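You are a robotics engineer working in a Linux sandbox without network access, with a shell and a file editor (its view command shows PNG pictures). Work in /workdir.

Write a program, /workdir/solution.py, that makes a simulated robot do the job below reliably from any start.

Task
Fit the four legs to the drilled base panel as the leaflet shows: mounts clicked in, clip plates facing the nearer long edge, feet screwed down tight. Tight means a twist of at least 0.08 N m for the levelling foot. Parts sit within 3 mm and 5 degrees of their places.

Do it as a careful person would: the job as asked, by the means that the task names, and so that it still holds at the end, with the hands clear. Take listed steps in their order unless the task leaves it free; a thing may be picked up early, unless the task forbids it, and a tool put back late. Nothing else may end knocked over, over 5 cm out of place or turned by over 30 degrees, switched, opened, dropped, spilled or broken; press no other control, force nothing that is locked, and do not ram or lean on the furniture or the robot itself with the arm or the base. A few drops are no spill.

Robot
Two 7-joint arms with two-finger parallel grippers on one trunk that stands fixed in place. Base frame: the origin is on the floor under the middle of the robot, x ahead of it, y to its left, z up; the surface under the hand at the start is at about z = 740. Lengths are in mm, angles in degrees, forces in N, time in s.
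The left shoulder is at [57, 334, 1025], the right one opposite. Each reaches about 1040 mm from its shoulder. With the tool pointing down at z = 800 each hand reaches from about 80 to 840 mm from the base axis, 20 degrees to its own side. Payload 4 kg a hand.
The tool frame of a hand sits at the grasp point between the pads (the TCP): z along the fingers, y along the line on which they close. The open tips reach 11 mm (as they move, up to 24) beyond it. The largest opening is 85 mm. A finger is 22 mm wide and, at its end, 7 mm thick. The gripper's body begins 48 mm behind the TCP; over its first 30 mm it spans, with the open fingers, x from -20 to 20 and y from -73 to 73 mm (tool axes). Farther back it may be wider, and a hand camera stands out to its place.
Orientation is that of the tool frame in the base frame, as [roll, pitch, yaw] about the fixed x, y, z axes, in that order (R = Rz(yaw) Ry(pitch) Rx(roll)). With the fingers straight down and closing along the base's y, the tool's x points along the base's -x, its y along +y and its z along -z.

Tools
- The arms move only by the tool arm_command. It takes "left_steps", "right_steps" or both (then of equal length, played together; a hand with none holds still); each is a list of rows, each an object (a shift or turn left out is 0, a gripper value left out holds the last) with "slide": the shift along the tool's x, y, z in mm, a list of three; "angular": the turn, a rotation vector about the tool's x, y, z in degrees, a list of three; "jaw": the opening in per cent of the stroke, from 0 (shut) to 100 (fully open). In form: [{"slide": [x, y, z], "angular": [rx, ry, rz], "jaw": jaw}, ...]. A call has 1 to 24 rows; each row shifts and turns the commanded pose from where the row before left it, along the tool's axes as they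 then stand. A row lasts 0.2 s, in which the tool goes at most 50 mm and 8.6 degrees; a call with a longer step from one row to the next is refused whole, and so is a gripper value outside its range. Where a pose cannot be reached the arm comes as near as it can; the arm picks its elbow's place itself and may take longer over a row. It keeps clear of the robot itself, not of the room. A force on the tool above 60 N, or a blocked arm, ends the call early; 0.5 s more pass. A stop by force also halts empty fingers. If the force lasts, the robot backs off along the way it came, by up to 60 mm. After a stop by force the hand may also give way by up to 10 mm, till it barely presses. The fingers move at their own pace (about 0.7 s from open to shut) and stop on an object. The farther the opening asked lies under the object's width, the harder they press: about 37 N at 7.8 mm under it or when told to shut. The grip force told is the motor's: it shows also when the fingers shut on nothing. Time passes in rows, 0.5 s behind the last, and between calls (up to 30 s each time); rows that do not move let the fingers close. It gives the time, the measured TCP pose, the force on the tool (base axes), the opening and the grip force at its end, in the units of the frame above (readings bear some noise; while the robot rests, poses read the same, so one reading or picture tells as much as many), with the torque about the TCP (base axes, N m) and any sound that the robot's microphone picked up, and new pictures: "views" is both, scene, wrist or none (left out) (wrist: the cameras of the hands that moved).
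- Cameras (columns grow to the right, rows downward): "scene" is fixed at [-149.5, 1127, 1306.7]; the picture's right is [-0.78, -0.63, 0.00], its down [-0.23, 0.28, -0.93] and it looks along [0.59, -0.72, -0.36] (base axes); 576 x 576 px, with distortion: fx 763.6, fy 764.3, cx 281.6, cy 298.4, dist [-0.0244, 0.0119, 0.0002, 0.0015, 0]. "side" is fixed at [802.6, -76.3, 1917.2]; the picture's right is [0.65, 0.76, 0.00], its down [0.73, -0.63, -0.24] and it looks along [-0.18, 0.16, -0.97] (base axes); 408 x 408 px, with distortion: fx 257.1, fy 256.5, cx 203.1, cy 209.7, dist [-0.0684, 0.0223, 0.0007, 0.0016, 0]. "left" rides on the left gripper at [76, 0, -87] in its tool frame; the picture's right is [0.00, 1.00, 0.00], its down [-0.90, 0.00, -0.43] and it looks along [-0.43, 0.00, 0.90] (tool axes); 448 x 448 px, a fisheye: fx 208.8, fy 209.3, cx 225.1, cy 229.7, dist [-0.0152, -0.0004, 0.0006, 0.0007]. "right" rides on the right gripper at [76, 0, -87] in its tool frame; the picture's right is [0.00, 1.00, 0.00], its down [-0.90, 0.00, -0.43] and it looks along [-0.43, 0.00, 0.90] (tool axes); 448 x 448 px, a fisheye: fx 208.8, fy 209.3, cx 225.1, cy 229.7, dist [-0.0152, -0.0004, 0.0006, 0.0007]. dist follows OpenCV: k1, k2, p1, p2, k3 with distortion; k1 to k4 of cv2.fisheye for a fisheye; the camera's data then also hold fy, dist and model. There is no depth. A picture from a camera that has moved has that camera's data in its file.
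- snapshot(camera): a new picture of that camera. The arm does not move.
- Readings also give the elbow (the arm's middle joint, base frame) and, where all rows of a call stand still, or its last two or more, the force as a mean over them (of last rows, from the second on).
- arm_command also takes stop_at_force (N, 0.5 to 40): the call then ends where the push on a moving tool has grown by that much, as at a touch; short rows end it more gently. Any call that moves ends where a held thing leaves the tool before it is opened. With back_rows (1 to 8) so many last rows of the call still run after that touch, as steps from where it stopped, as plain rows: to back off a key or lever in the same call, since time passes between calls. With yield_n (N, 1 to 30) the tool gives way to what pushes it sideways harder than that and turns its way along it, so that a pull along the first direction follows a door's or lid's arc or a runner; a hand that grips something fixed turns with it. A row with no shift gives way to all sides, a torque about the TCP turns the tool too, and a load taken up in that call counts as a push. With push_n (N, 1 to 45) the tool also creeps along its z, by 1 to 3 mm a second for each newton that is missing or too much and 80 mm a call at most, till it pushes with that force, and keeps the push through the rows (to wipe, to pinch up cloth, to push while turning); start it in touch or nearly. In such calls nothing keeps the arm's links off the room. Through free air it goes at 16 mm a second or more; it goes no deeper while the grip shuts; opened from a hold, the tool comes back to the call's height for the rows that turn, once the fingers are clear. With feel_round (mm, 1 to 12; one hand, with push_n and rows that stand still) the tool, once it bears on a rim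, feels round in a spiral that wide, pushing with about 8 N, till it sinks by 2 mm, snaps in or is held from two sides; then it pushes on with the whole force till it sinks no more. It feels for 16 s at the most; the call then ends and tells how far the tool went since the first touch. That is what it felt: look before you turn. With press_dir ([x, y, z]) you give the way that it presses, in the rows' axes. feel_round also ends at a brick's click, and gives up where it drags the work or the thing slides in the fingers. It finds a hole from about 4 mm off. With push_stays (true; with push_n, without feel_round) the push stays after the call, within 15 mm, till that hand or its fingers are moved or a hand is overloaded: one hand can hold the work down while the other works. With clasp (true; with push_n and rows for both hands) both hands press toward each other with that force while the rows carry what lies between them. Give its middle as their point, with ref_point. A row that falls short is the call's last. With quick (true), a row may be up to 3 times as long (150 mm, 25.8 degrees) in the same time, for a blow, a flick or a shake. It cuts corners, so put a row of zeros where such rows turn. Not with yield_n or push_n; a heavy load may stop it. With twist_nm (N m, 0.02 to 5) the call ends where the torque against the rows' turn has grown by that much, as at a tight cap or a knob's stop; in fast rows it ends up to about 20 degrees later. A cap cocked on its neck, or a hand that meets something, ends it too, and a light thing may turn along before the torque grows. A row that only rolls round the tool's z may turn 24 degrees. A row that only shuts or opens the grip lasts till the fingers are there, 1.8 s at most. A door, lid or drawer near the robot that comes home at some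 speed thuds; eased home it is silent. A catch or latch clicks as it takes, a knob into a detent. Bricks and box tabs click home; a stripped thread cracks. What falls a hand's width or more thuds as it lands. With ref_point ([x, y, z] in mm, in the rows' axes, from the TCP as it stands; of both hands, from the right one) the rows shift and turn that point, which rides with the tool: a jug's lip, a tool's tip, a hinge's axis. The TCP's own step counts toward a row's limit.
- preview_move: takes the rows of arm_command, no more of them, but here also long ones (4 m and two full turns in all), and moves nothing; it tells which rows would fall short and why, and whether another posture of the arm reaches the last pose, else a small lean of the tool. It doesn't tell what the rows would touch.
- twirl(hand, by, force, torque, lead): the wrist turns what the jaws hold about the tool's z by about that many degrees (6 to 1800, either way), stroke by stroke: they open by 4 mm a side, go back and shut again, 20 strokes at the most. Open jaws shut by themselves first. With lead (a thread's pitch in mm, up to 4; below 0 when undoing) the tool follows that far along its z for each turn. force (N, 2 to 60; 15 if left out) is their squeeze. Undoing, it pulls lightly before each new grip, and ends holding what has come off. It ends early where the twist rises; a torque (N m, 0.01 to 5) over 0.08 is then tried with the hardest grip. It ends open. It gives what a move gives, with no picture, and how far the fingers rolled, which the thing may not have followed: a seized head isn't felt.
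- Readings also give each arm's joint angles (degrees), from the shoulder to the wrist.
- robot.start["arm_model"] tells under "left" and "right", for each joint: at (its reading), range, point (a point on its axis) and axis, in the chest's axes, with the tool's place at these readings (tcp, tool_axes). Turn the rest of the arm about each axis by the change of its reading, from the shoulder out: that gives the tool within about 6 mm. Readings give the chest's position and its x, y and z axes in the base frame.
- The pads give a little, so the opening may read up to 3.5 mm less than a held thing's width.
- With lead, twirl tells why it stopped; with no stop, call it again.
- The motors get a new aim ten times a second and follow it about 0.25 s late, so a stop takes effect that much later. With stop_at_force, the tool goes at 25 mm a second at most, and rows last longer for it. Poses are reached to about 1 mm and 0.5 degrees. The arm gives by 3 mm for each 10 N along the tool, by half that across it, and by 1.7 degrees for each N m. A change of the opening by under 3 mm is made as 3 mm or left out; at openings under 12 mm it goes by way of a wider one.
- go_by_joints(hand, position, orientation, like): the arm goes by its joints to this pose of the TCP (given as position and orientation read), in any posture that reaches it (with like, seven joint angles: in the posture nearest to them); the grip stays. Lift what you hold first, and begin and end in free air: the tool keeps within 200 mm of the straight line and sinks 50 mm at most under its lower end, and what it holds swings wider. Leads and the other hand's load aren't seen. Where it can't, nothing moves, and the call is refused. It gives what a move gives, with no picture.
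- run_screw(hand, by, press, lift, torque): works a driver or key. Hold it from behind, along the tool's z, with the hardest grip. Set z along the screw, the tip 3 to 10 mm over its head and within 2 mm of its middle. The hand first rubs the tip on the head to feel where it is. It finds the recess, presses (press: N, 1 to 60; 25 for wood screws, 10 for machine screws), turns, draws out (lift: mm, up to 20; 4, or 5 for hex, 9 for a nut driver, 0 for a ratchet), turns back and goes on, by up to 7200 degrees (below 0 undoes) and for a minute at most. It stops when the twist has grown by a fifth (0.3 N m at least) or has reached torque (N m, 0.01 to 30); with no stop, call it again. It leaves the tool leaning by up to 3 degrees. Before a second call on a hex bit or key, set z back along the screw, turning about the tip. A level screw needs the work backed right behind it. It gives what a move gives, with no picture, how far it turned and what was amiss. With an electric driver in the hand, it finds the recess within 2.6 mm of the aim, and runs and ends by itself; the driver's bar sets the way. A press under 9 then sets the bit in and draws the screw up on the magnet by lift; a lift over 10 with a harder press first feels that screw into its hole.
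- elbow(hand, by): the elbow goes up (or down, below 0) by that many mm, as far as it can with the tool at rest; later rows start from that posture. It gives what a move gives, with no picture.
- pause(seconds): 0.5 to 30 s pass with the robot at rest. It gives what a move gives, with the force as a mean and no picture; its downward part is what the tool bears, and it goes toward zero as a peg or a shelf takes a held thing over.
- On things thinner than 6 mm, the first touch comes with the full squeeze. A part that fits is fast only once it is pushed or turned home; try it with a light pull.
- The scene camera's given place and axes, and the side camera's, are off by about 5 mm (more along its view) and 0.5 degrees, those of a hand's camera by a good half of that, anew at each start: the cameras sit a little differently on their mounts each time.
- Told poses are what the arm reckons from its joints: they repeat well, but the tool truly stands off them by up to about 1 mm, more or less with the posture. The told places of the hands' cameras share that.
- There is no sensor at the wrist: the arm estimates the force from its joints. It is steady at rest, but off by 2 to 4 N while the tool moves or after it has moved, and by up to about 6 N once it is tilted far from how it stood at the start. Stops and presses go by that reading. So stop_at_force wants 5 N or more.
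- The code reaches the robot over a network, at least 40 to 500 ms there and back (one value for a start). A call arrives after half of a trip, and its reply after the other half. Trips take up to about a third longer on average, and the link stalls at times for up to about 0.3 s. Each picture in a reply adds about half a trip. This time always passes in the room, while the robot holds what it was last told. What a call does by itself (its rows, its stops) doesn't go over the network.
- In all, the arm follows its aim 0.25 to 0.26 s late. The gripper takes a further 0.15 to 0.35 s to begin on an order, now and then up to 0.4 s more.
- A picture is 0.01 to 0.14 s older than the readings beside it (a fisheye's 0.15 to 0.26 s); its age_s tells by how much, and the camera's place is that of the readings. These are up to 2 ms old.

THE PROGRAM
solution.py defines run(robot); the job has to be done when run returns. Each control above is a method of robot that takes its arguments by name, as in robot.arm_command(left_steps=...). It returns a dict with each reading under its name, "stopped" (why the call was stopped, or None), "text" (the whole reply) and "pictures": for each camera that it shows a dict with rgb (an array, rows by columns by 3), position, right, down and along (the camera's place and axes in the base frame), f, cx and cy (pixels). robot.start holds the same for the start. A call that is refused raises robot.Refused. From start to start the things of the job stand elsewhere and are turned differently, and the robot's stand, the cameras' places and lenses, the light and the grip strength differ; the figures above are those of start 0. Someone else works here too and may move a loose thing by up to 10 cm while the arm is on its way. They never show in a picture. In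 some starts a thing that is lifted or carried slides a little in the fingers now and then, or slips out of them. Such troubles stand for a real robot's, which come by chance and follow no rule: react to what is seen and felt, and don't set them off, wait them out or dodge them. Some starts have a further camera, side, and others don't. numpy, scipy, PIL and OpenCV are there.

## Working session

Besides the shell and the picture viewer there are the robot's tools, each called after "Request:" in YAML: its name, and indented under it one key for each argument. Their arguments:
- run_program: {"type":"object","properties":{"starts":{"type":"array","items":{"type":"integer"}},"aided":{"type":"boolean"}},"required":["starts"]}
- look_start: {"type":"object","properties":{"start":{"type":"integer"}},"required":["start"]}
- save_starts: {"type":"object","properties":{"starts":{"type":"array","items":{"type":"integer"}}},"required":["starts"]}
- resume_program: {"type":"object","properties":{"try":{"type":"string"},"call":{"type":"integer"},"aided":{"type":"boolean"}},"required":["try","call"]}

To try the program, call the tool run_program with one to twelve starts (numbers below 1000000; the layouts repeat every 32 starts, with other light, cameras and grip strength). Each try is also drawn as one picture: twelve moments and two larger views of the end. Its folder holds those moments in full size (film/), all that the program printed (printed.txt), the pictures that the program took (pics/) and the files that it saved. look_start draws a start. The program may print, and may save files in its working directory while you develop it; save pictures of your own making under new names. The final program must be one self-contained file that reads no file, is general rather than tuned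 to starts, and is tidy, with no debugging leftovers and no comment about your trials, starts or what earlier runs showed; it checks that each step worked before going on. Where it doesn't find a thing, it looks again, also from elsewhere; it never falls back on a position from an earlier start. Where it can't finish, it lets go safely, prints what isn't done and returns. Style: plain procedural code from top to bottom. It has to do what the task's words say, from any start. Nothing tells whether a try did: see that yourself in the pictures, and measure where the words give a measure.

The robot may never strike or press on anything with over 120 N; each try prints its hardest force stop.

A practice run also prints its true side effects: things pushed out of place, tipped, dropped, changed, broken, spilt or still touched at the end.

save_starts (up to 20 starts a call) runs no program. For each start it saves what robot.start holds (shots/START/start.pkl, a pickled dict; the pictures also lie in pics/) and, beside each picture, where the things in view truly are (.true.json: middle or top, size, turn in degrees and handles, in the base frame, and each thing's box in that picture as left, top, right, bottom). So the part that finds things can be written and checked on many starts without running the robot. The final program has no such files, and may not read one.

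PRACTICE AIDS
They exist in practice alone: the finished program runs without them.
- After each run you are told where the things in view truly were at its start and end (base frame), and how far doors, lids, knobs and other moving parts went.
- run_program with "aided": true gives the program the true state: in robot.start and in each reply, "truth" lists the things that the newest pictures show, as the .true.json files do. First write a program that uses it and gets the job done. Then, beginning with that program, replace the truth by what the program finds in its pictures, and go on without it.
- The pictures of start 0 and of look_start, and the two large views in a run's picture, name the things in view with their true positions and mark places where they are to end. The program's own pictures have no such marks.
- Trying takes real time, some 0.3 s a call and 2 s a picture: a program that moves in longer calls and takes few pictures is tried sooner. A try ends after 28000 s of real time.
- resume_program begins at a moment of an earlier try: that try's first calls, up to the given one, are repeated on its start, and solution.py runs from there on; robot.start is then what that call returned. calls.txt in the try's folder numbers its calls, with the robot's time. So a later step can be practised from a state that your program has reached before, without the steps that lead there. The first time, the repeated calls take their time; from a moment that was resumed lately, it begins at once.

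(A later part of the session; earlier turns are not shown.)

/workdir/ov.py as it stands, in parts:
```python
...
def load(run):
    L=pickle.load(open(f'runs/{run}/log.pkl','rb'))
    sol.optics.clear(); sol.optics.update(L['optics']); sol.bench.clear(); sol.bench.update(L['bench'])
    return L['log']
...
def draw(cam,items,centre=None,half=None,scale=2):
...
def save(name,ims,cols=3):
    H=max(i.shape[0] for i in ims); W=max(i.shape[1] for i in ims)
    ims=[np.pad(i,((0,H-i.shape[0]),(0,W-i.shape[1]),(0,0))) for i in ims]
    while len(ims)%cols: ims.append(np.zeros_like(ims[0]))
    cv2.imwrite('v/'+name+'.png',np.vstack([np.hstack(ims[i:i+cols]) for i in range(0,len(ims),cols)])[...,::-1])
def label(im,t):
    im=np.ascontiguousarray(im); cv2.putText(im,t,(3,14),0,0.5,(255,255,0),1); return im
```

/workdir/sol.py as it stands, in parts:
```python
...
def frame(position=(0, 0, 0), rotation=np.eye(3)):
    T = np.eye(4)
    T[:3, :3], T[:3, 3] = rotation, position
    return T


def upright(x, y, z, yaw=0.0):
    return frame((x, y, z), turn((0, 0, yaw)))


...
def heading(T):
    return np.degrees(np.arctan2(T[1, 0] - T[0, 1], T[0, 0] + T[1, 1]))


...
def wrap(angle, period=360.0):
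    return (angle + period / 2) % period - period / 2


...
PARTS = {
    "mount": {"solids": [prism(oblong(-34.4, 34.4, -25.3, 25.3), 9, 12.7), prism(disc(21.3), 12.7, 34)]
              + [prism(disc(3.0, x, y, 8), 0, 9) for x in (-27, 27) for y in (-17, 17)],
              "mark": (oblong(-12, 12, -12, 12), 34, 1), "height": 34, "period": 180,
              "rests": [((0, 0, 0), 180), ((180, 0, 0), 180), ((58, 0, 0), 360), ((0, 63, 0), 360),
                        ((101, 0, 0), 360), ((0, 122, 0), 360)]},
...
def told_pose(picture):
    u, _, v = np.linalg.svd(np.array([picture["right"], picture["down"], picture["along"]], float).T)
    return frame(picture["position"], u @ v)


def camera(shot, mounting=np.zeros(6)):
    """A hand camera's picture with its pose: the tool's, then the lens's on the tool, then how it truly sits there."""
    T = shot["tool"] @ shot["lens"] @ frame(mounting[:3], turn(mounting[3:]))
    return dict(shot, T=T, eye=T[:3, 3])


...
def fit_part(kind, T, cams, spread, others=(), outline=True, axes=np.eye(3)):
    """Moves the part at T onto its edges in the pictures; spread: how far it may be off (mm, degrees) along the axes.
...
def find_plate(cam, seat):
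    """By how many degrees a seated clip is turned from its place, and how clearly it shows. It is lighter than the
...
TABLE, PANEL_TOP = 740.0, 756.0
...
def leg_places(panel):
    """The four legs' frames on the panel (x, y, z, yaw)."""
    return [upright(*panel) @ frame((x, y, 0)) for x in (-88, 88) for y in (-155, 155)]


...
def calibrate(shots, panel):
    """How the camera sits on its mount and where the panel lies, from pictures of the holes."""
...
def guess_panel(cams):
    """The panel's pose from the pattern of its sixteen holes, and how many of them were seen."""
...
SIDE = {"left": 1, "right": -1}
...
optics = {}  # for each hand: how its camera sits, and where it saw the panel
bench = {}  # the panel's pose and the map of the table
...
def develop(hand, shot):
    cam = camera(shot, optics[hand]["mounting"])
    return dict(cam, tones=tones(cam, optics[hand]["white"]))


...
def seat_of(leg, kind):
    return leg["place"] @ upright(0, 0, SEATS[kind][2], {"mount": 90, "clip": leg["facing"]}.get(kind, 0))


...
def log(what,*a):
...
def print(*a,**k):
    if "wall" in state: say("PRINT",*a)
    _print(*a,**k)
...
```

View /workdir/v/a.png

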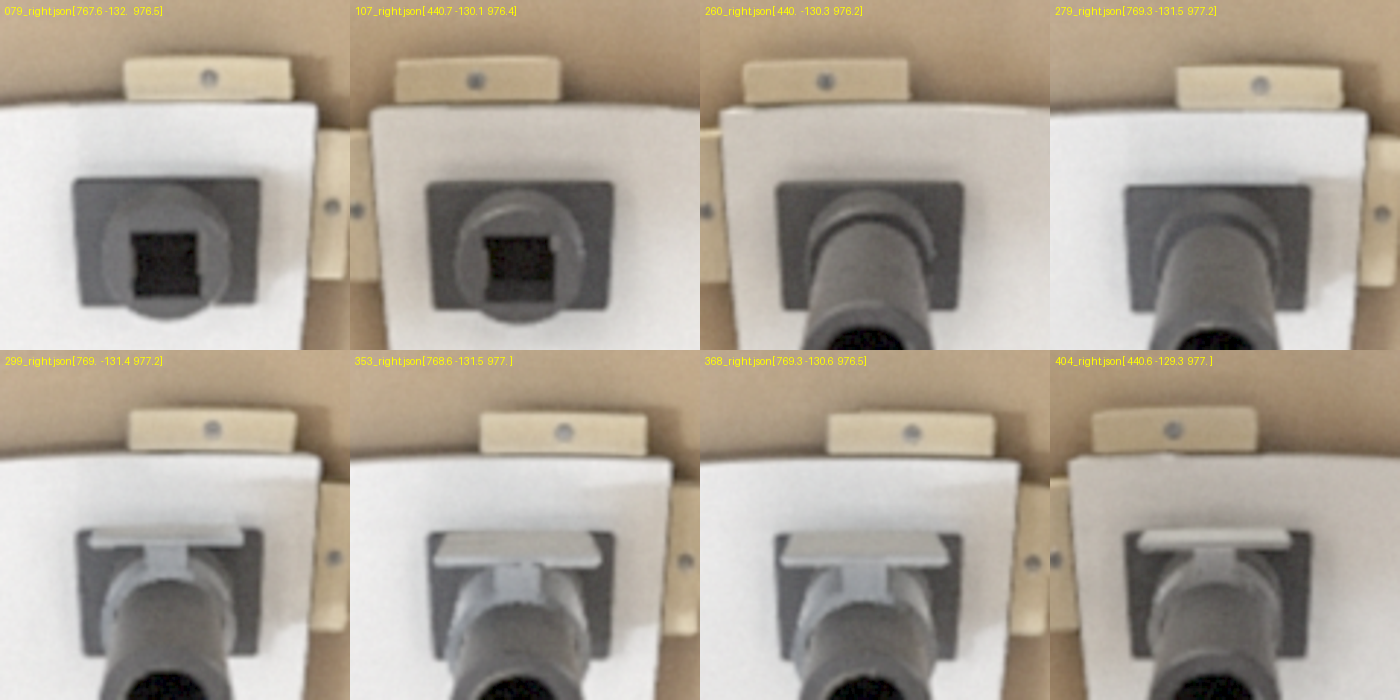

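```bash
cd /workdir && sed -n 60,272p vis.py
```

```text
def prism(outline, z0, z1):
    """A convex solid: its corners, its faces (normals, offsets), and for each edge its ends and the two faces it joins."""
    k = len(outline)
    i = np.arange(k)
    j = (i + 1) % k
    corners = np.r_[np.c_[outline, np.full(k, z0)], np.c_[outline, np.full(k, z1)]]
    side = unit(np.cross(corners[j] - corners[i], [0, 0, 1]))
    normals = np.r_[side, [[0, 0, -1], [0, 0, 1]]]
    edges = np.r_[np.c_[i, j, i, np.full(k, k)], np.c_[i + k, j + k, i, np.full(k, k + 1)], np.c_[j, j + k, i, j]]
    ends = corners[edges[:, :2]]
    wire = np.concatenate([np.linspace(a, b, int(np.linalg.norm(b - a) / 6) + 2) for a, b in ends])
    return {"corners": corners, "normals": normals, "offsets": np.r_[(side * corners[:k]).sum(1), -z0, z1],
            "ends": ends, "faces": normals[edges[:, 2:]], "wire": np.unique(wire.round(3), axis=0)}


def clearance(solids, T, cloud):
    """How near the solids placed at T come to the points, up to 30 mm."""
    points = apply(np.linalg.inv(T), cloud)
    points = points[(np.abs(points[:, :2]).max(1) < 140) & (points[:, 2] < 130) & (points[:, 2] > -400)]
    return min((points @ s["normals"].T - s["offsets"]).max(1).min(initial=30) for s in solids)


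def ring(inner, outer, start, end, z0, z1, pieces=16):
    a = np.radians(np.linspace(start, end, pieces + 1))
    d = np.c_[np.cos(a), np.sin(a)]
    return [prism(np.array([inner * d[i], outer * d[i], outer * d[i + 1], inner * d[i + 1]]), z0, z1)
            for i in range(pieces)]


# Each part upright on its own base: its solids, the mark on its top (outline, height, +1 if darker inside), the turn
# after which it is the same again, and the ways it can rest on a level surface (each with such a turn).
PARTS = {
    "mount": {"solids": [prism(oblong(-34.4, 34.4, -25.3, 25.3), 9, 12.7), prism(disc(21.3), 12.7, 34)]
              + [prism(disc(3.0, x, y, 8), 0, 9) for x in (-27, 27) for y in (-17, 17)],
              "mark": (oblong(-12, 12, -12, 12), 34, 1), "height": 34, "period": 180,
              "rests": [((0, 0, 0), 180), ((180, 0, 0), 180), ((58, 0, 0), 360), ((0, 63, 0), 360),
                        ((101, 0, 0), 360), ((0, 122, 0), 360)]},
    "tube": {"solids": [prism(oblong(-11.4, 11.4, -11.4, 11.4), 0, 20), prism(disc(16.7), 20, 85)],
             "mark": (disc(10.75), 84, 1), "height": 85, "period": 90,
             "rests": [((0, 0, 0), 90), ((180, 0, 0), 90), ((90, 0, 0), 180), ((-90, 0, 0), 180)]},
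    "foot": {"solids": [prism(disc(26.6), 16, 29.5), prism(disc(9, corners=16), 0, 16)],
             "mark": (disc(20.1), 30, -1), "height": 30, "period": 15,
             "rests": [((0, 0, 0), 15), ((180, 0, 0), 15), ((42, 0, 0), 360), ((90, 0, 0), 360)]},
    "clip": {"solids": ring(17.5, 21.3, -140, 140, 0, 16)
             + [prism(oblong(20, 28.3, -6.5, 6.5), 0, 16), prism(oblong(28.3, 30.9, -22.7, 22.7), 0, 16)],
             "mark": None, "height": 16, "period": 360,
             "rests": [((0, 0, 0), 360), ((0, 90, 0), 180), ((0, -90, 0), 180), ((90, 0, 0), 360)]},
}

# ---------------------------------------------------------------- cameras

def told_pose(picture):
    u, _, v = np.linalg.svd(np.array([picture["right"], picture["down"], picture["along"]], float).T)
    return frame(picture["position"], u @ v)


def camera(shot, mounting=np.zeros(6)):
    """A hand camera's picture with its pose: the tool's, then the lens's on the tool, then how it truly sits there."""
    T = shot["tool"] @ shot["lens"] @ frame(mounting[:3], turn(mounting[3:]))
    return dict(shot, T=T, eye=T[:3, 3])


def project(cam, points):
    """The pixels at which the fisheye shows these points."""
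    q = (np.asarray(points, float) - cam["eye"]) @ cam["T"][:3, :3]
    r = np.hypot(q[..., 0], q[..., 1]) + 1e-9
    t = np.arctan2(r, q[..., 2])
    k = cam["dist"]
    s = t * (1 + t ** 2 * (k[0] + t ** 2 * (k[1] + t ** 2 * (k[2] + t ** 2 * k[3])))) / r
    return np.stack([cam["cx"] + cam["f"] * q[..., 0] * s, cam["cy"] + cam["fy"] * q[..., 1] * s], -1)


def sample(cam, image, points):
    uv = project(cam, points).astype(np.float32)
    return cv2.remap(image, uv[..., 0], uv[..., 1], cv2.INTER_CUBIC)


def gathered(solids, key):
    return np.concatenate([s[key] for s in solids])


def blocked(solids, T, eye, points, upto=np.inf):
    """Which sight lines from the eye through these points (at 1) meet one of the solids placed at T."""
    normals, firsts = gathered(solids, "normals") @ T[:3, :3].T, np.cumsum([0] + [len(s["offsets"]) for s in solids[:-1]])
    rate = normals @ (points - eye).T
    t = (gathered(solids, "offsets") - normals @ (eye - T[:3, 3]))[:, None] / np.where(np.abs(rate) < 1e-9, 1e-9, rate)
    spans = zip(np.split(np.where(rate < 0, t, 0), firsts[1:]), np.split(np.where(rate < 0, upto, t), firsts[1:]))
    return np.any([enters.max(0) < leaves.min(0) for enters, leaves in spans], 0)


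def along_edges(a, b, inside, eye, spacing=1.5):
    """Points spread along the edges a-b, each with the direction across its edge and away from inside,
    and with how squarely the edge is seen."""
    lengths = np.linalg.norm(b - a, axis=1)
    counts = np.maximum(1, np.round(lengths / spacing)).astype(int)
    k = np.repeat(np.arange(len(a)), counts)
    share = (np.arange(len(k)) - (np.cumsum(counts) - counts)[k] + 0.5) / counts[k]
    points = a[k] + share[:, None] * (b - a)[k]
    across = np.cross((b - a)[k], unit(points - eye))
    side = np.sign(np.sum((points - np.broadcast_to(inside, a.shape)[k]) * across, 1))
    return points, unit(across) * side[:, None], np.linalg.norm(across, axis=1) / lengths[k]


def outline_of(solids, T, eye):
    """The edges where the solids placed at T stand out against their background."""
    ends, faces = apply(T, gathered(solids, "ends")), gathered(solids, "faces") @ T[:3, :3].T
    front = np.sum(faces * (eye - ends), 2) > 0
    keep = front[:, 0] != front[:, 1]
    points, across, seen = along_edges(ends[keep, 0], ends[keep, 1], (ends.mean(1) - faces.sum(1))[keep], eye)
    keep = ~blocked(solids, T, eye, points + 0.2 * across) & ~blocked(solids, T, eye, points + 2.0 * across)
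    return points[keep], across[keep], seen[keep]


def creases_of(solids, T, eye):
    """The edges in sight between a face that is lit from above and one in the shade."""
    ends, faces = apply(T, gathered(solids, "ends")), gathered(solids, "faces") @ T[:3, :3].T
    lit, shaded = (faces[np.arange(len(ends)), pick(faces[..., 2], 1)] for pick in (np.argmax, np.argmin))
    sight = unit(eye - ends.mean(1))
    keep = (lit[:, 2] - shaded[:, 2] > 0.6) & (np.sum(lit * sight, 1) > 0.3) & (np.sum(shaded * sight, 1) > 0.12)
    points, across, seen = along_edges(ends[keep, 0], ends[keep, 1], (ends.mean(1) + lit - shaded)[keep], eye)
    keep = ~blocked(solids, T, eye, points + 0.5 * across, 1)
    return points[keep], across[keep], seen[keep]


def contour(kind, T, eye):
    """Points on a part's outline (sign 0) and on the edges within it (+1 if darker inside, -1 if lighter)."""
    part = PARTS[kind]
    groups = [(outline_of(part["solids"], T, eye), 0)]
    if not part["mark"]:
        groups.append((creases_of(part["solids"], T, eye), -1))
    elif unit(eye - apply(T, (0, 0, part["height"]))) @ T[:3, 2] > 0.3:
        outline, z, sign = part["mark"]
        c = apply(T, np.c_[outline, np.full(len(outline), z)])
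        groups.append((along_edges(c, np.roll(c, -1, 0), c.mean(0), eye), sign))
    return [np.concatenate(v) for v in zip(*[(*edges, np.full(len(edges[0]), sign)) for edges, sign in groups])]


def tones(cam, white):
    """Brightness and warmth (red less blue) of a picture, scaled so that the panel's white is 200."""
    image = cv2.GaussianBlur(cam["rgb"].astype(np.float32) * (200 / np.asarray(white, np.float32)), (0, 0), 0.6)
    return np.dstack([image.mean(2), image[..., 0] - image[..., 2]])


def finger_tip(gap):
    """How far the finger tips reach beyond the TCP at this opening."""
    return np.sqrt(57.15 ** 2 - (gap / 2 - 5) ** 2) - 32.1


@lru_cache(maxsize=None)
def hand_solids(gap):
    """The gripper in its tool frame, about 3 mm enlarged."""
    tip, g = finger_tip(gap), gap / 2
    solids = [prism(oblong(-22, 22, -45, 45), -90, -49), prism(disc(40, corners=12), -90, -76)]
    for a, b, x, z0, z1 in ((g - 3, g + 10, 14, tip - 22, tip + 3), (g - 3, g + 16, 15, tip - 40, tip - 22),
                            (g - 5, g + 34, 21, tip - 56, tip - 38), (g / 2 - 3, max(g + 34, 66), 21, -78, tip - 56)):
        solids += [prism(oblong(-x, x, a, b), z0, z1), prism(oblong(-x, x, -b, -a), z0, z1)]
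    return solids


def find_edges(kind, T, cam, reach, others, outline):
    """How far the edges in the picture lie from those of the part at T."""
    points, across, seen, sign = contour(kind, T, cam["eye"])
    keep = np.linalg.norm(project(cam, points) - (cam["cx"], cam["cy"]), axis=1) < 208
    keep &= (sign != 0) | outline
    for solids, place in [(hand_solids(cam["gap"]), cam["tool"])] + others:
        keep &= ~blocked(solids, place, cam["eye"], points + across)
    points, across, seen, sign = points[keep], across[keep], seen[keep], sign[keep]
    if not len(points):
        return points, across, seen, seen, seen, seen
    scale = max(1.0, np.linalg.norm(T[:3, 3] - cam["eye"]) / 190)
    steps = np.arange(-reach - 0.75, reach + 0.76, 0.25)
    profile = sample(cam, cam["tones"], points[:, None] + scale * steps[None, :, None] * across[:, None])
    rise, steps = profile[:, 4:] - profile[:, :-4], steps[2:-2]
    on_grey = profile[:, -1:, 1] < 0.15 * profile[:, -1:, 0]
    lighter = on_grey * np.abs(rise[..., 0]) if kind == "clip" else rise[..., 0]
    score = np.where(sign[:, None] == 0, 1.5 * rise[..., 1] + lighter, 1.5 * sign[:, None] * rise[..., 0])
    k, i = np.arange(len(points)), np.clip(score.argmax(1), 1, len(steps) - 2)
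    a, b, c = score[k, i - 1], score[k, i], score[k, i + 1]
    found = (b >= a) & (b >= c) & (b > 6)
    offset = np.where(found, steps[i] + 0.125 * (a - c) / np.minimum(a - 2 * b + c, -1e-6), 0)
    return points, across, scale * offset, seen / scale ** 2, found * np.minimum(b / 16, 1), np.full(len(points), scale)


def fit_part(kind, T, cams, spread, others=(), outline=True, axes=np.eye(3)):
    """Moves the part at T onto its edges in the pictures; spread: how far it may be off (mm, degrees) along the axes.
    Gives the pose and the share of its edges that were found where they should be."""
    start, centre = T, (0, 0, PARTS[kind]["height"] / 2)
    basis = block_diag(axes, axes, 1) / np.r_[spread, 0.2]
    stiffness = basis @ basis.T
    swell = 0.0
    for reach in (5, 4, 3, 2, 1.5, 1.5, 1.5):
        points, across, offset, seen, found, scale = (np.concatenate(v) for v in zip(
            *[find_edges(kind, T, cam, reach, list(others), outline) for cam in cams]))
        if found.sum() < 12:
            return start, 0.0
        middle = apply(T, centre)
        turned = Rotation.from_matrix(T[:3, :3] @ start[:3, :3].T).as_rotvec(degrees=True)
        gone = np.r_[middle - apply(start, centre), turned, 0]
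        J = np.c_[across, np.radians(np.cross(points - middle, across)), np.ones(len(points))]
        x = np.r_[np.zeros(6), swell]
        for _ in range(6):
            miss = (offset - J @ x) / scale
            w = 2.0 * seen * found / (1 + (miss / (reach / 4)) ** 2)
            x = np.linalg.solve(J.T @ (J * w[:, None]) + stiffness, J.T @ (w * offset) - stiffness @ gone)
        swell = x[6]
        T = frame(middle + x[:3], turn(x[3:6])) @ frame(-middle) @ T
    return T, float(np.sum(seen * found * (np.abs(miss) < 0.8)) / seen.sum())


def find_plate(cam, seat):
    """By how many degrees a seated clip is turned from its place, and how clearly it shows. It is lighter than the
```

```bash
cd /workdir && sed -n '/^def calibrate/,/^def map_bench/p' vis.py; ls runs/038_start1012/pics | grep png | head -30 | tr '\n' ' '; ls runs/*/log.pkl | wc -l; ls t7*.py t6*.py
```

```text
def calibrate(shots, panel):
    """How the camera sits on its mount and where the panel lies, from pictures of the holes."""
    seen, whites = [], []
    for shot in shots:
        cam = camera(shot)
        spots, white = find_spots(cam, panel[:2], (133, 210), panel[2])
        if len(spots):
            distance = np.linalg.norm(spots[:, None] - panel_holes(panel), axis=2)
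            good = (distance.min(1) < 14) & (np.linalg.norm(spots - cam["eye"], axis=1) < 320)
            seen.append((shot, distance.argmin(1)[good], project(cam, spots[good])))
            whites.append(white[good])
    if sum(len(uv) for _, _, uv in seen) < 16:
        return np.zeros(6), panel, None, np.inf

    def misses(x):
        holes = panel_holes(x[6:])
        return np.concatenate([(project(camera(s, x[:6]), holes[i]) - uv).ravel() for s, i, uv in seen]
                              + [0.25 * np.r_[x[:6], x[8] - PANEL_TOP] / (3, 3, 4, 0.3, 0.3, 0.3, 0.7)])
    fit = least_squares(misses, np.r_[np.zeros(6), panel], loss="soft_l1", f_scale=0.4)
    return fit.x[:6], fit.x[6:], np.median(np.concatenate(whites), 0), np.sqrt(np.mean(fit.fun ** 2))


def guess_panel(cams):
    """The panel's pose from the pattern of its sixteen holes, and how many of them were seen."""
    spots = np.concatenate([find_spots(cam, (620, 0), (260, 420), PANEL_TOP, 1.0)[0] for cam in cams])
    best = (0, None)
    for a in spots:
        for b in spots:
            d = b - a
            if d[1] > 30 and abs(np.linalg.norm(d) - 54) < 4:
                panel = np.array([0, 0, PANEL_TOP, np.degrees(np.arctan2(-d[0], d[1]))])
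                holes = panel_holes(panel)
                for hole in holes[::2]:
                    miss = np.linalg.norm(holes[:, None] + a - hole - spots, axis=2).min(1)
                    score = np.sum(1 / (1 + (miss / 10) ** 4))
                    if score > best[0]:
                        best = (score, panel + np.r_[a - hole, 0])
    return best


# ---------------------------------------------------------------- finding the parts

BOARD = prism(oblong(-140, 140, -209, 209), -16, 0)
CLEATS = [prism(oblong(a * x - dx, a * x + dx, b * y - dy, b * y + dy), -16, -2)
          for x, y, dx, dy in ((149, 171, 9, 32), (102, 219, 32, 9)) for a in (-1, 1) for b in (-1, 1)]
GLIDE = prism(disc(20.1, corners=12), 29.5, 30)
ON_TABLE, FREE = (10, 10, 0.3, 0.1, 0.1, 20), (10, 10, 10, 20, 20, 20)
SURE = {"mount": 0.78, "tube": 0.75, "foot": 0.8, "clip": 0.6}


@lru_cache(maxsize=None)
def wire(kind):
    return gathered(PARTS[kind]["solids"], "wire")


def middle_of(kind, T):
    return apply(T, (0, 0, PARTS[kind]["height"] / 2))


def upended(kind, T):
    return T @ frame((0, 0, PARTS[kind]["height"]), turn((180, 0, 0)))


def ground(panel, points):
    """The height of what lies under these points: the panel or the table."""
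    local = np.abs(apply(np.linalg.inv(upright(*panel)), points))
    return np.where((local[..., 0] < 140) & (local[..., 1] < 209), panel[2], panel[2] - 16)


def resting(kind, rotation, place):
    """The pose of a part, turned like this, that touches a level surface with its middle over place."""
    T = frame(rotation=rotation)
    return frame(np.asarray(place) - np.r_[middle_of(kind, T)[:2], apply(T, wire(kind))[:, 2].min()]) @ T


def silhouette(cam, solids, T):
    mask = np.zeros(cam["rgb"].shape[:2], np.uint8)
    pixels = np.int32(16 * project(cam, apply(T, gathered(solids, "wire"))))
    for points in np.split(pixels, np.cumsum([len(s["wire"]) for s in solids[:-1]], dtype=int)):
        cv2.fillConvexPoly(mask, cv2.convexHull(points), 1, shift=4)
    return mask > 0


def likeness(cam, bench, known):
    """For each pixel, +1 if it looks like a part, -1 if like the table or the panel, 0 if it tells nothing new."""
    light, warmth = cam["tones"][..., 0], cam["tones"][..., 1]
    rows, columns = np.indices(light.shape)
    hidden = (np.hypot(columns - cam["cx"], rows - cam["cy"]) > 212) | silhouette(cam, hand_solids(cam["gap"]), cam["tool"])
    for thing in known:
        hidden |= covered(cam, thing["kind"], thing["T"])
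    on_table = cv2.fillPoly(np.zeros(light.shape, np.uint8), [np.int32(project(cam, bench["outline"]))], 1) > 0
    on_panel = silhouette(cam, [BOARD], upright(*bench["panel"]))
    white, tint = 200, 0
    if on_panel.sum() > 2000:
        white = np.percentile(light[on_panel], 80)
        tint = np.median(warmth[on_panel & (light > 0.9 * white)])
    dim = np.interp(light / white, (0.4, 0.55, 0.7, 0.85), (1, -0.2, -0.2, -1))
    thin = (0.82 - light / (cv2.morphologyEx(light, cv2.MORPH_CLOSE, np.ones((13, 13))) + 1)) / 0.08
    cool = np.minimum((tint - 1 - cv2.GaussianBlur(warmth, (0, 0), 1)) / 3, (0.85 - light / white) / 0.05)
    dark = np.where(on_panel, np.max([dim, thin, cool], 0), np.maximum(190 - light, 0) / 25)
    wood = np.median(np.r_[warmth[on_table & ~hidden & (warmth > 0.3 * light + 3)], 60])
    image = np.clip(np.minimum(dark, (0.42 - warmth / wood) / 0.13), -1, 1)
    return np.float32(np.where(hidden | (~on_table & (image > 0)), 0, image))


def covered(cam, kind, T):
    return cv2.dilate(np.uint8(silhouette(cam, PARTS[kind]["solids"], T)), np.ones((5, 5), np.uint8)) > 0


def best_cover(kind, T, views):
    """Slides the part at T to where it covers most that looks like a part: the score, its share and the pose."""
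    steps = np.arange(-24, 25, 3.0)
    shifts = np.array([[x, y, 0] for x in steps for y in steps])
    score, size, middle = np.zeros(len(shifts)), 1, middle_of(kind, T)
    for cam, image in views:
        pixels = cv2.findNonZero(np.uint8(silhouette(cam, PARTS[kind]["solids"], T)))
        if pixels is None:
            continue
        stride = len(pixels) // 200 + 1
        pixels = pixels[::stride, 0]
        moved = np.round(project(cam, middle + shifts) - project(cam, middle)).astype(int)
        values = image.take((moved @ (1, image.shape[1]))[:, None] + pixels @ (1, image.shape[1]), mode="clip")
        if kind == "foot" and T[:3, 2] @ (cam["eye"] - middle) > 0:
            pale = silhouette(cam, [GLIDE], T)[pixels[:, 1], pixels[:, 0]]
            values[:, pale] = np.maximum(values[:, pale], 0)
        score, size = score + stride * values.sum(1), size + stride * np.count_nonzero(values, 1)
    best = score.argmax()
    return score[best], score[best] / size[best], frame(shifts[best]) @ T


def ranked(kind, poses, views, weight=1.0):
    """The poses of a part, each slid to its best place, best first and without the poor ones."""
    options = []
    for T in poses:
        score, share, T = best_cover(kind, T, views)
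        options.append({"kind": kind, "T": T, "score": score * weight, "share": share})
    best = max(o["score"] for o in options)
    return sorted((o for o in options if o["share"] > 0.3 and o["score"] > 0.6 * best), key=lambda o: -o["score"])


def fitted(option, views, others, spreads):
    """The option moved onto its edges in the pictures; it is worthless if it then lies within another thing."""
    T, quality = option["T"], 0.0
    for spread in spreads:
        T, quality = fit_part(option["kind"], T, [cam for cam, _ in views], spread, others)
    if option["kind"] == "clip" and lean(T) > 90:
        T = upended("clip", T)
    own = (PARTS[option["kind"]]["solids"], T)
    apart = all(clearance(solids, place, apply(pose, gathered(shape, "wire"))) > -3
                for near in others for (solids, place), (shape, pose) in ((own, near), (near, own)))
    return dict(option, T=T, quality=quality * apart)


def is_sure(thing):
    return thing["quality"] > SURE[thing["kind"]]


def identify(seed, views, others, panel, kinds, askew):
    """The part of these kinds that best explains the pictures near a place, or None; askew: it may lean on something."""
    options = []
    for kind in kinds:
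        for rest, period in PARTS[kind]["rests"]:
            poses = [resting(kind, turn((0, 0, yaw)) @ turn(rest), seed) for yaw in np.arange(0, period, 15)]
            options += ranked(kind, poses, views, 0.9 if any(rest) else 1)[:1]
    options.sort(key=lambda o: -o["score"])
    fits = [fitted(o, views, others, [ON_TABLE]) for o in options[:4] if o["score"] > 0.6 * options[0]["score"]]
    if "clip" in kinds and not any(map(is_sure, fits)):
        poses = [resting("clip", turn((0, 0, yaw)), seed) for yaw in range(0, 360, 40)]
        fits += [fitted(o, views, others, [ON_TABLE]) for o in ranked("clip", poses, views)]
    if askew and not any(map(is_sure, fits)):
        tips = [turn((0, 0, way)) @ (angle, 0, 0) for angle in (14, 28) for way in range(0, 360, 60)] + [(0, 0, 0)]
        for o in options[:4]:
            place = middle_of(o["kind"], o["T"])[:2]
            poses = [resting(o["kind"], turn(tip) @ o["T"][:3, :3], (*place, panel[2] - low))
                     for tip in tips for low in (2, 16)]
            for leaning in ranked(o["kind"], poses, views)[:3]:
                fit = fitted(leaning, views, others, [FREE, FREE])
                fits.append(dict(fit, quality=fit["quality"] - 0.08))
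    return max((f for f in fits if f["quality"] > 0.48), key=lambda f: f["score"] * f["quality"] ** 2, default=None)


def find_parts(cams, bench, known, area, kinds, askew=False):
    """The parts that the pictures show over the area of the grid, other than the known ones,
    and the places where something unexplained lies."""
    images = [likeness(cam, bench, known) for cam in cams]
    grid = bench["grid"]
    level = grid + (0, 0, 12)
    weights = [np.maximum(unit(cam["eye"] - level)[..., 2], 0) / np.sum((cam["eye"] - level) ** 2, -1) for cam in cams]
    pixels = [np.clip(project(cam, level).round().astype(int), 0, len(cam["rgb"]) - 1) for cam in cams]
    found, doubts, area = [], [], area & bench["open"]
    while True:
        values = np.array([image[at[..., 1], at[..., 0]] for image, at in zip(images, pixels)])
        seen = np.array(weights) * (values != 0)
        heat = cv2.GaussianBlur(np.maximum((seen * values).sum(0) / (seen.sum(0) + 2e-6), 0), (0, 0), 2.5) * area
        i, j = np.unravel_index(heat.argmax(), heat.shape)
        if heat[i, j] < 0.22:
            return found, doubts
        nearby = seen[:, max(i - 5, 0):i + 6, max(j - 5, 0):j + 6].mean((1, 2))
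        views = [(cams[k], images[k]) for k in np.argsort(-nearby)[:4] if nearby[k] > 0.1 * nearby.max()]
        others = [(PARTS[t["kind"]]["solids"], t["T"]) for t in known + found
                  if np.linalg.norm(t["T"][:3, 3] - grid[i, j]) < 150]
        thing = identify(grid[i, j], views, others, bench["panel"], kinds, askew)
        log('seed', grid[i, j], heat[i, j], thing)
        area &= np.linalg.norm(grid - grid[i, j], axis=2) > 25
        if thing:
            found.append(thing)
            for cam, image in zip(cams, images):
                image[covered(cam, thing["kind"], thing["T"])] = 0
        elif all(np.linalg.norm(grid[i, j] - place) > 60 for place in doubts):
            doubts.append(grid[i, j])


def map_bench(cams, panel):
000_left.png 000_right.png 000_scene.png 000_side.png 001_left.png 002_right.png 006_left.png 009_left.png 011_left.png 014_left.png 016_left.png 019_left.png 022_left.png 024_left.png 027_left.png 032_right.png 034_right.png 037_right.png 039_right.png 042_right.png 045_right.png 048_right.png 050_right.png 053_right.png 056_right.png 064_right.png 079_right.png 081_right.png 090_right.png 107_right.png 88
t6.py
t60.py
t61.py
t62.py
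t63.py
t64.py
t65.py
t66.py
t7.py
t70.py
t71.py
t72.py
t73.py
t74.py
t75.py
t76.py
t77.py
t78.py
t79.py
```

```bash
cd /workdir && cat > fin.py <<'E'
"""offline access to the pictures of final-build runs"""
import glob, json, re
from PIL import Image
from ov import *
LENS={e['hand']:e['lens'] for e in pickle.load(open('runs/037_start66/log.pkl','rb'))['log']}
def shot_of(f,hand,gap=85):
    j=json.load(open(f)); j['rgb']=np.array(Image.open(f[:-5]+'.png').convert('RGB'))
    return dict(j,lens=LENS[hand],tool=told_pose(j)@np.linalg.inv(LENS[hand]),gap=gap,name=f.split('/')[-1][:-5])
def shots_of(run,hand):
    fs=sorted(glob.glob(f'runs/{run}/pics/*_{hand}.json'),key=lambda f:int(f.split('/')[-1].split('_')[0]))
    return [shot_of(f,hand) for f in fs]
def setup(run):
    S={h:shots_of(run,h) for h in SIDE}
    score,panel=guess_panel([camera(S[h][1]) for h in SIDE])
    if score<=12: score,panel=guess_panel([camera(s) for h in SIDE for s in S[h][1:8]])
    for h in SIDE:
        low=[s for s in S[h][:16] if s['tool'][2,3]<TABLE+135][:5]
        m,p,w,miss=calibrate(low,panel)
        sol.optics[h]=dict(mounting=m,panel=p,white=w,miss=miss)
    sol.bench['panel']=np.mean([sol.optics[h]['panel'] for h in SIDE],0)
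    return S
def checks(run):
    """(cam, leg) for each inspection picture"""
    S=setup(run); out=[]
    for name,index in (("near right", 0), ("near left", 1), ("far right", 2), ("far left", 3)):
        h=name.split()[1]
        leg=dict(name=name,hand=h,facing=180 if index<2 else 0,place=leg_places(sol.optics[h]['panel'])[index])
        for s in S[h]:
            d=s['tool'][:3,3]-leg['place'][:3,3]
            if np.linalg.norm(d[:2])<5 and min(abs(d[2]-134),abs(d[2]-160))<3 and abs(wrap(heading(s['tool'])-leg['facing']))<5:
                out.append((sol.develop(h,s),leg,round(d[2])))
    return out
E
cat > t80.py <<'E'
from fin import *
ims=[]
for cam,leg,z in checks('038_start1012'):
    seat, upper = seat_of(leg, "mount"), [(PARTS[kind]["solids"], seat_of(leg, kind)) for kind in ("tube", "clip", "foot")]
    M,q=fit_part("mount", seat, [cam], (3, 3, 0.3, 0.05, 0.05, 0.5), upper); shift=(M-seat)[:3,3]
    cs=frame(shift * (1, 1, 0)) @ seat_of(leg, "clip")
    y,c=find_plate(cam,cs)
    T,qc=fit_part('clip',cs,[cam],(1,1,1,.3,.3,5),[(PARTS['tube']['solids'],seat_of(leg,'tube'))])
    print(cam['name'],leg['name'],z,shift.round(1),round(q,2),'plate',y,round(float(c),2),'noshift',find_plate(cam,seat_of(leg,'clip')),'fit',round(qc,2))
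    if cam['name'][:3] in('299','353','368','404'): ims.append(label(draw(cam,[('mount',M,(0,255,0)),('clip',cs@upright(0,0,0,y),(255,0,0))],cs[:3,3],55,5),cam['name']))
print(sol.optics)
save('a',ims,2)
E
python t80.py
```

```text
{'left': {'mounting': array([ 3.47, -0.05,  0.44, -0.18, -0.28, -0.08]), 'panel': array([604.3 ,  26.  , 754.34,  -0.07]), 'white': array([196.5, 202. , 203. ], dtype=float32), 'miss': np.float64(0.13424926583237082)}, 'right': {'mounting': array([ 2.34,  2.42,  2.07, -0.05,  0.08,  0.08]), 'panel': array([603.94,  24.52, 756.53,   0.02]), 'white': array([215., 214., 212.], dtype=float32), 'miss': np.float64(0.15367000316238644)}}Traceback (most recent call last):
  File "/workdir/t80.py", line 12, in <module>
    save('a',ims,2)
    ~~~~^^^^^^^^^^^
  File "/workdir/ov.py", line 20, in save
    H=max(i.shape[0] for i in ims); W=max(i.shape[1] for i in ims)
ValueError: max() iterable argument is empty
```

View /workdir/v/a.png

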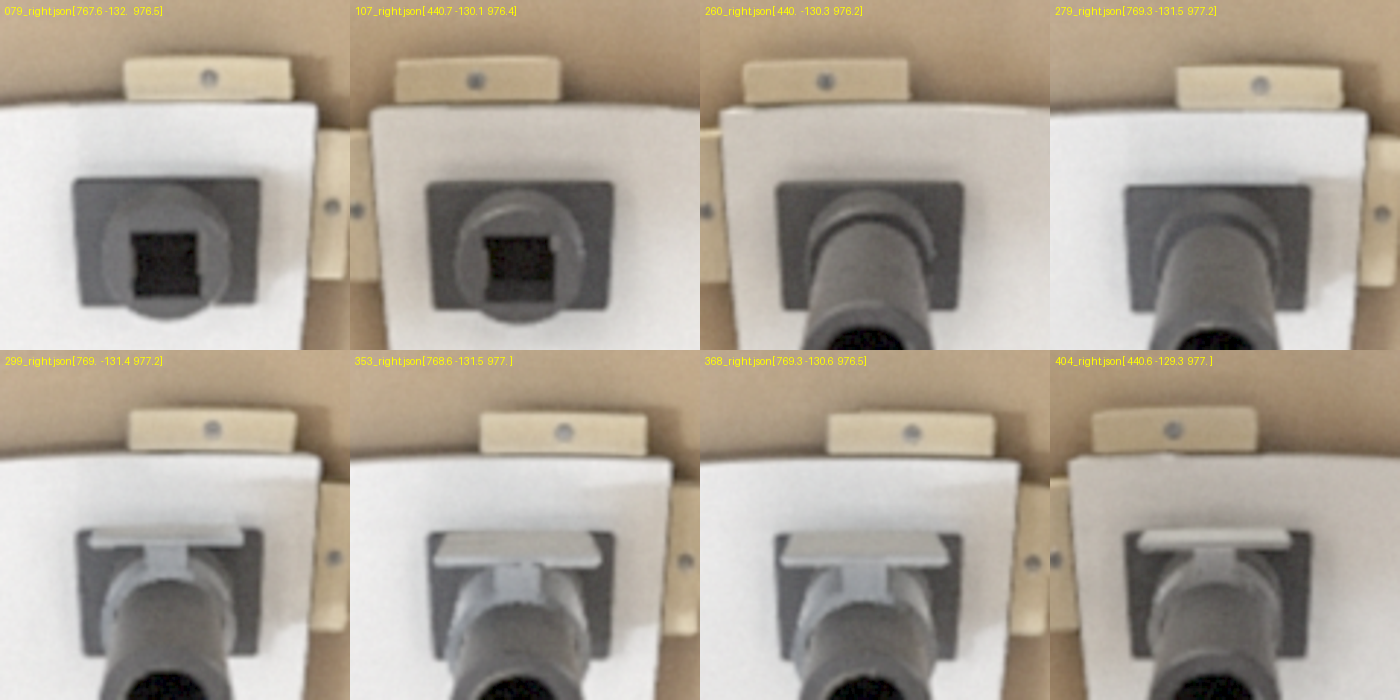

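```bash
cd /workdir && python - <<'E'
from fin import *
S=setup('038_start1012')
print(LENS)
for s in S['right']:
    if s['name'][:3] in('299','404'): print(s['tool'].round(2), heading(s['tool']))
print([p[:3,3] for p in leg_places(sol.optics['right']['panel'])])
E
sed -n 30,58p vis.py
```

```text
{'left': array([[  0.  ,  -0.9 ,  -0.43,  75.95],
       [  1.  ,  -0.  ,   0.  ,   1.16],
       [ -0.  ,  -0.43,   0.9 , -86.37],
       [  0.  ,   0.  ,   0.  ,   1.  ]]), 'right': array([[  0.  ,  -0.9 ,  -0.43,  77.65],
       [  1.  ,   0.  ,   0.  ,   0.1 ],
       [ -0.  ,  -0.43,   0.9 , -86.24],
       [  0.  ,   0.  ,   0.  ,   1.  ]])}
[[   1.     -0.     -0.01  690.89]
 [  -0.     -1.      0.   -130.66]
 [  -0.01   -0.     -1.    891.39]
 [   0.      0.      0.      1.  ]] 100.97576152681098
[[  -1.      0.      0.    518.29]
 [   0.      1.     -0.   -130.02]
 [  -0.     -0.     -1.    890.8 ]
 [   0.      0.      0.      1.  ]] -161.4526825668863
[array([ 515.99, -130.51,  756.53]), array([515.9 , 179.49, 756.53]), array([ 691.99, -130.45,  756.53]), array([691.9 , 179.55, 756.53])]
    return frame((x, y, z), turn((0, 0, yaw)))


def apply(T, points):
    return np.asarray(points, float) @ T[:3, :3].T + T[:3, 3]


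def unit(v):
    return v / (np.linalg.norm(v, axis=-1, keepdims=True) + 1e-12)


def heading(T):
    return np.degrees(np.arctan2(T[1, 0] - T[0, 1], T[0, 0] + T[1, 1]))


def lean(T):
    return np.degrees(np.arccos(np.clip(T[2, 2], -1, 1)))


def wrap(angle, period=360.0):
    return (angle + period / 2) % period - period / 2


def disc(radius, x=0.0, y=0.0, corners=32):
    a = np.arange(corners) * 2 * np.pi / corners
    return np.c_[x + radius * np.cos(a), y + radius * np.sin(a)]


def oblong(x0, x1, y0, y1):
```

```bash
cd /workdir && sed -i "s/abs(wrap(heading(s\['tool'\])-leg\['facing'\]))<5/abs(wrap(heading(s['tool'][:3,:3]@DOWN)+180-leg['facing']))<5/" fin.py && python t80.py
```

```text
107_right near right 133 [ 0.4 -0.4  0. ] 0.99 plate 19.0 0.11 noshift (np.float64(20.0), np.float32(0.119416)) fit 0.31
260_right near right 133 [ 0.3 -0.1  0. ] 0.99 plate 28.5 0.07 noshift (np.float64(28.5), np.float32(0.077895164)) fit 0.4
404_right near right 134 [0.9 0.  0. ] 0.99 plate 1.0 0.8 noshift (np.float64(0.5), np.float32(0.83936536)) fit 0.55
198_left near left 135 [0.7 0.  0.1] 1.0 plate 4.0 0.02 noshift (np.float64(27.5), np.float32(0.11754072)) fit 0.31
218_left near left 135 [0.3 0.1 0.1] 1.0 plate 35.0 0.08 noshift (np.float64(34.0), np.float32(0.08698726)) fit 0.37
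430_left near left 135 [ 0.4 -0.2  0.1] 1.0 plate -37.0 0.08 noshift (np.float64(-23.0), np.float32(0.11637044)) fit 0.4
464_left near left 136 [ 0.4 -0.2  0.1] 1.0 plate -34.5 0.08 noshift (np.float64(35.5), np.float32(0.09544492)) fit 0.4
496_left near left 134 [ 0.3 -0.1  0.1] 1.0 plate 25.0 0.09 noshift (np.float64(26.0), np.float32(0.103996515)) fit 0.37
530_left near left 135 [ 0.5 -0.   0.1] 1.0 plate -32.0 0.08 noshift (np.float64(24.0), np.float32(0.12626445)) fit 0.39
562_left near left 136 [0.3 0.1 0.1] 1.0 plate 25.0 0.11 noshift (np.float64(24.0), np.float32(0.118731976)) fit 0.41
595_left near left 136 [0.1 0.  0.1] 1.0 plate 24.5 0.12 noshift (np.float64(24.5), np.float32(0.12688601)) fit 0.37
627_left near left 136 [ 0.3 -0.1  0.1] 1.0 plate 26.5 0.11 noshift (np.float64(27.0), np.float32(0.11802709)) fit 0.4
660_left near left 137 [-0.4  0.   0. ] 1.0 plate 25.0 0.13 noshift (np.float64(24.5), np.float32(0.11453271)) fit 0.4
692_left near left 136 [0.4 0.  0.1] 1.0 plate 24.0 0.1 noshift (np.float64(25.0), np.float32(0.116431355)) fit 0.38
725_left near left 135 [ 0.3 -0.   0.1] 0.99 plate 25.0 0.09 noshift (np.float64(25.5), np.float32(0.098418236)) fit 0.37
757_left near left 135 [ 0.3 -0.1  0.1] 1.0 plate 26.0 0.1 noshift (np.float64(27.0), np.float32(0.10832262)) fit 0.42
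079_right far right 134 [0.4 0.3 0. ] 1.0 plate -21.0 0.1 noshift (np.float64(-2.5), np.float32(0.0014835596)) fit 0.32
279_right far right 134 [ 0.4 -0.1  0. ] 1.0 plate 36.5 0.09 noshift (np.float64(36.0), np.float32(0.09072471)) fit 0.36
299_right far right 135 [-4.9 -0.1  0.1] 0.87 plate -2.0 -0.07 noshift (np.float64(0.5), np.float32(0.78241956)) fit 0.37
353_right far right 134 [ 0.8 -0.2  0. ] 0.82 plate 0.0 0.28 noshift (np.float64(1.0), np.float32(0.27014446)) fit 0.49
368_right far right 134 [0.6 0.  0. ] 0.73 plate 0.5 0.32 noshift (np.float64(-1.0), np.float32(0.31646872)) fit 0.47
120_left far left 135 [-4.9 -3.9  0. ] 0.19 plate 6.5 0.36 noshift (np.float64(0.5), np.float32(0.2630577)) fit 0.15
159_left far left 135 [-0.2  0.1  0.1] 0.99 plate -4.5 -0.03 noshift (np.float64(19.5), np.float32(0.106442094)) fit 0.28
237_left far left 136 [ 0.1 -0.   0. ] 1.0 plate 36.5 0.1 noshift (np.float64(36.0), np.float32(0.096717596)) fit 0.39
426_left far left 135 [0.5 0.2 0.1] 0.99 plate 0.5 0.97 noshift (np.float64(0.5), np.float32(0.9742458)) fit 0.7
{'left': {'mounting': array([ 3.47, -0.05,  0.44, -0.18, -0.28, -0.08]), 'panel': array([604.3 ,  26.  , 754.34,  -0.07]), 'white': array([196.5, 202. , 203. ], dtype=float32), 'miss': np.float64(0.13424926583237082)}, 'right': {'mounting': array([ 2.34,  2.42,  2.07, -0.05,  0.08,  0.08]), 'panel': array([603.94,  24.52, 756.53,   0.02]), 'white': array([215., 214., 212.], dtype=float32), 'miss': np.float64(0.15367000316238644)}}
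```

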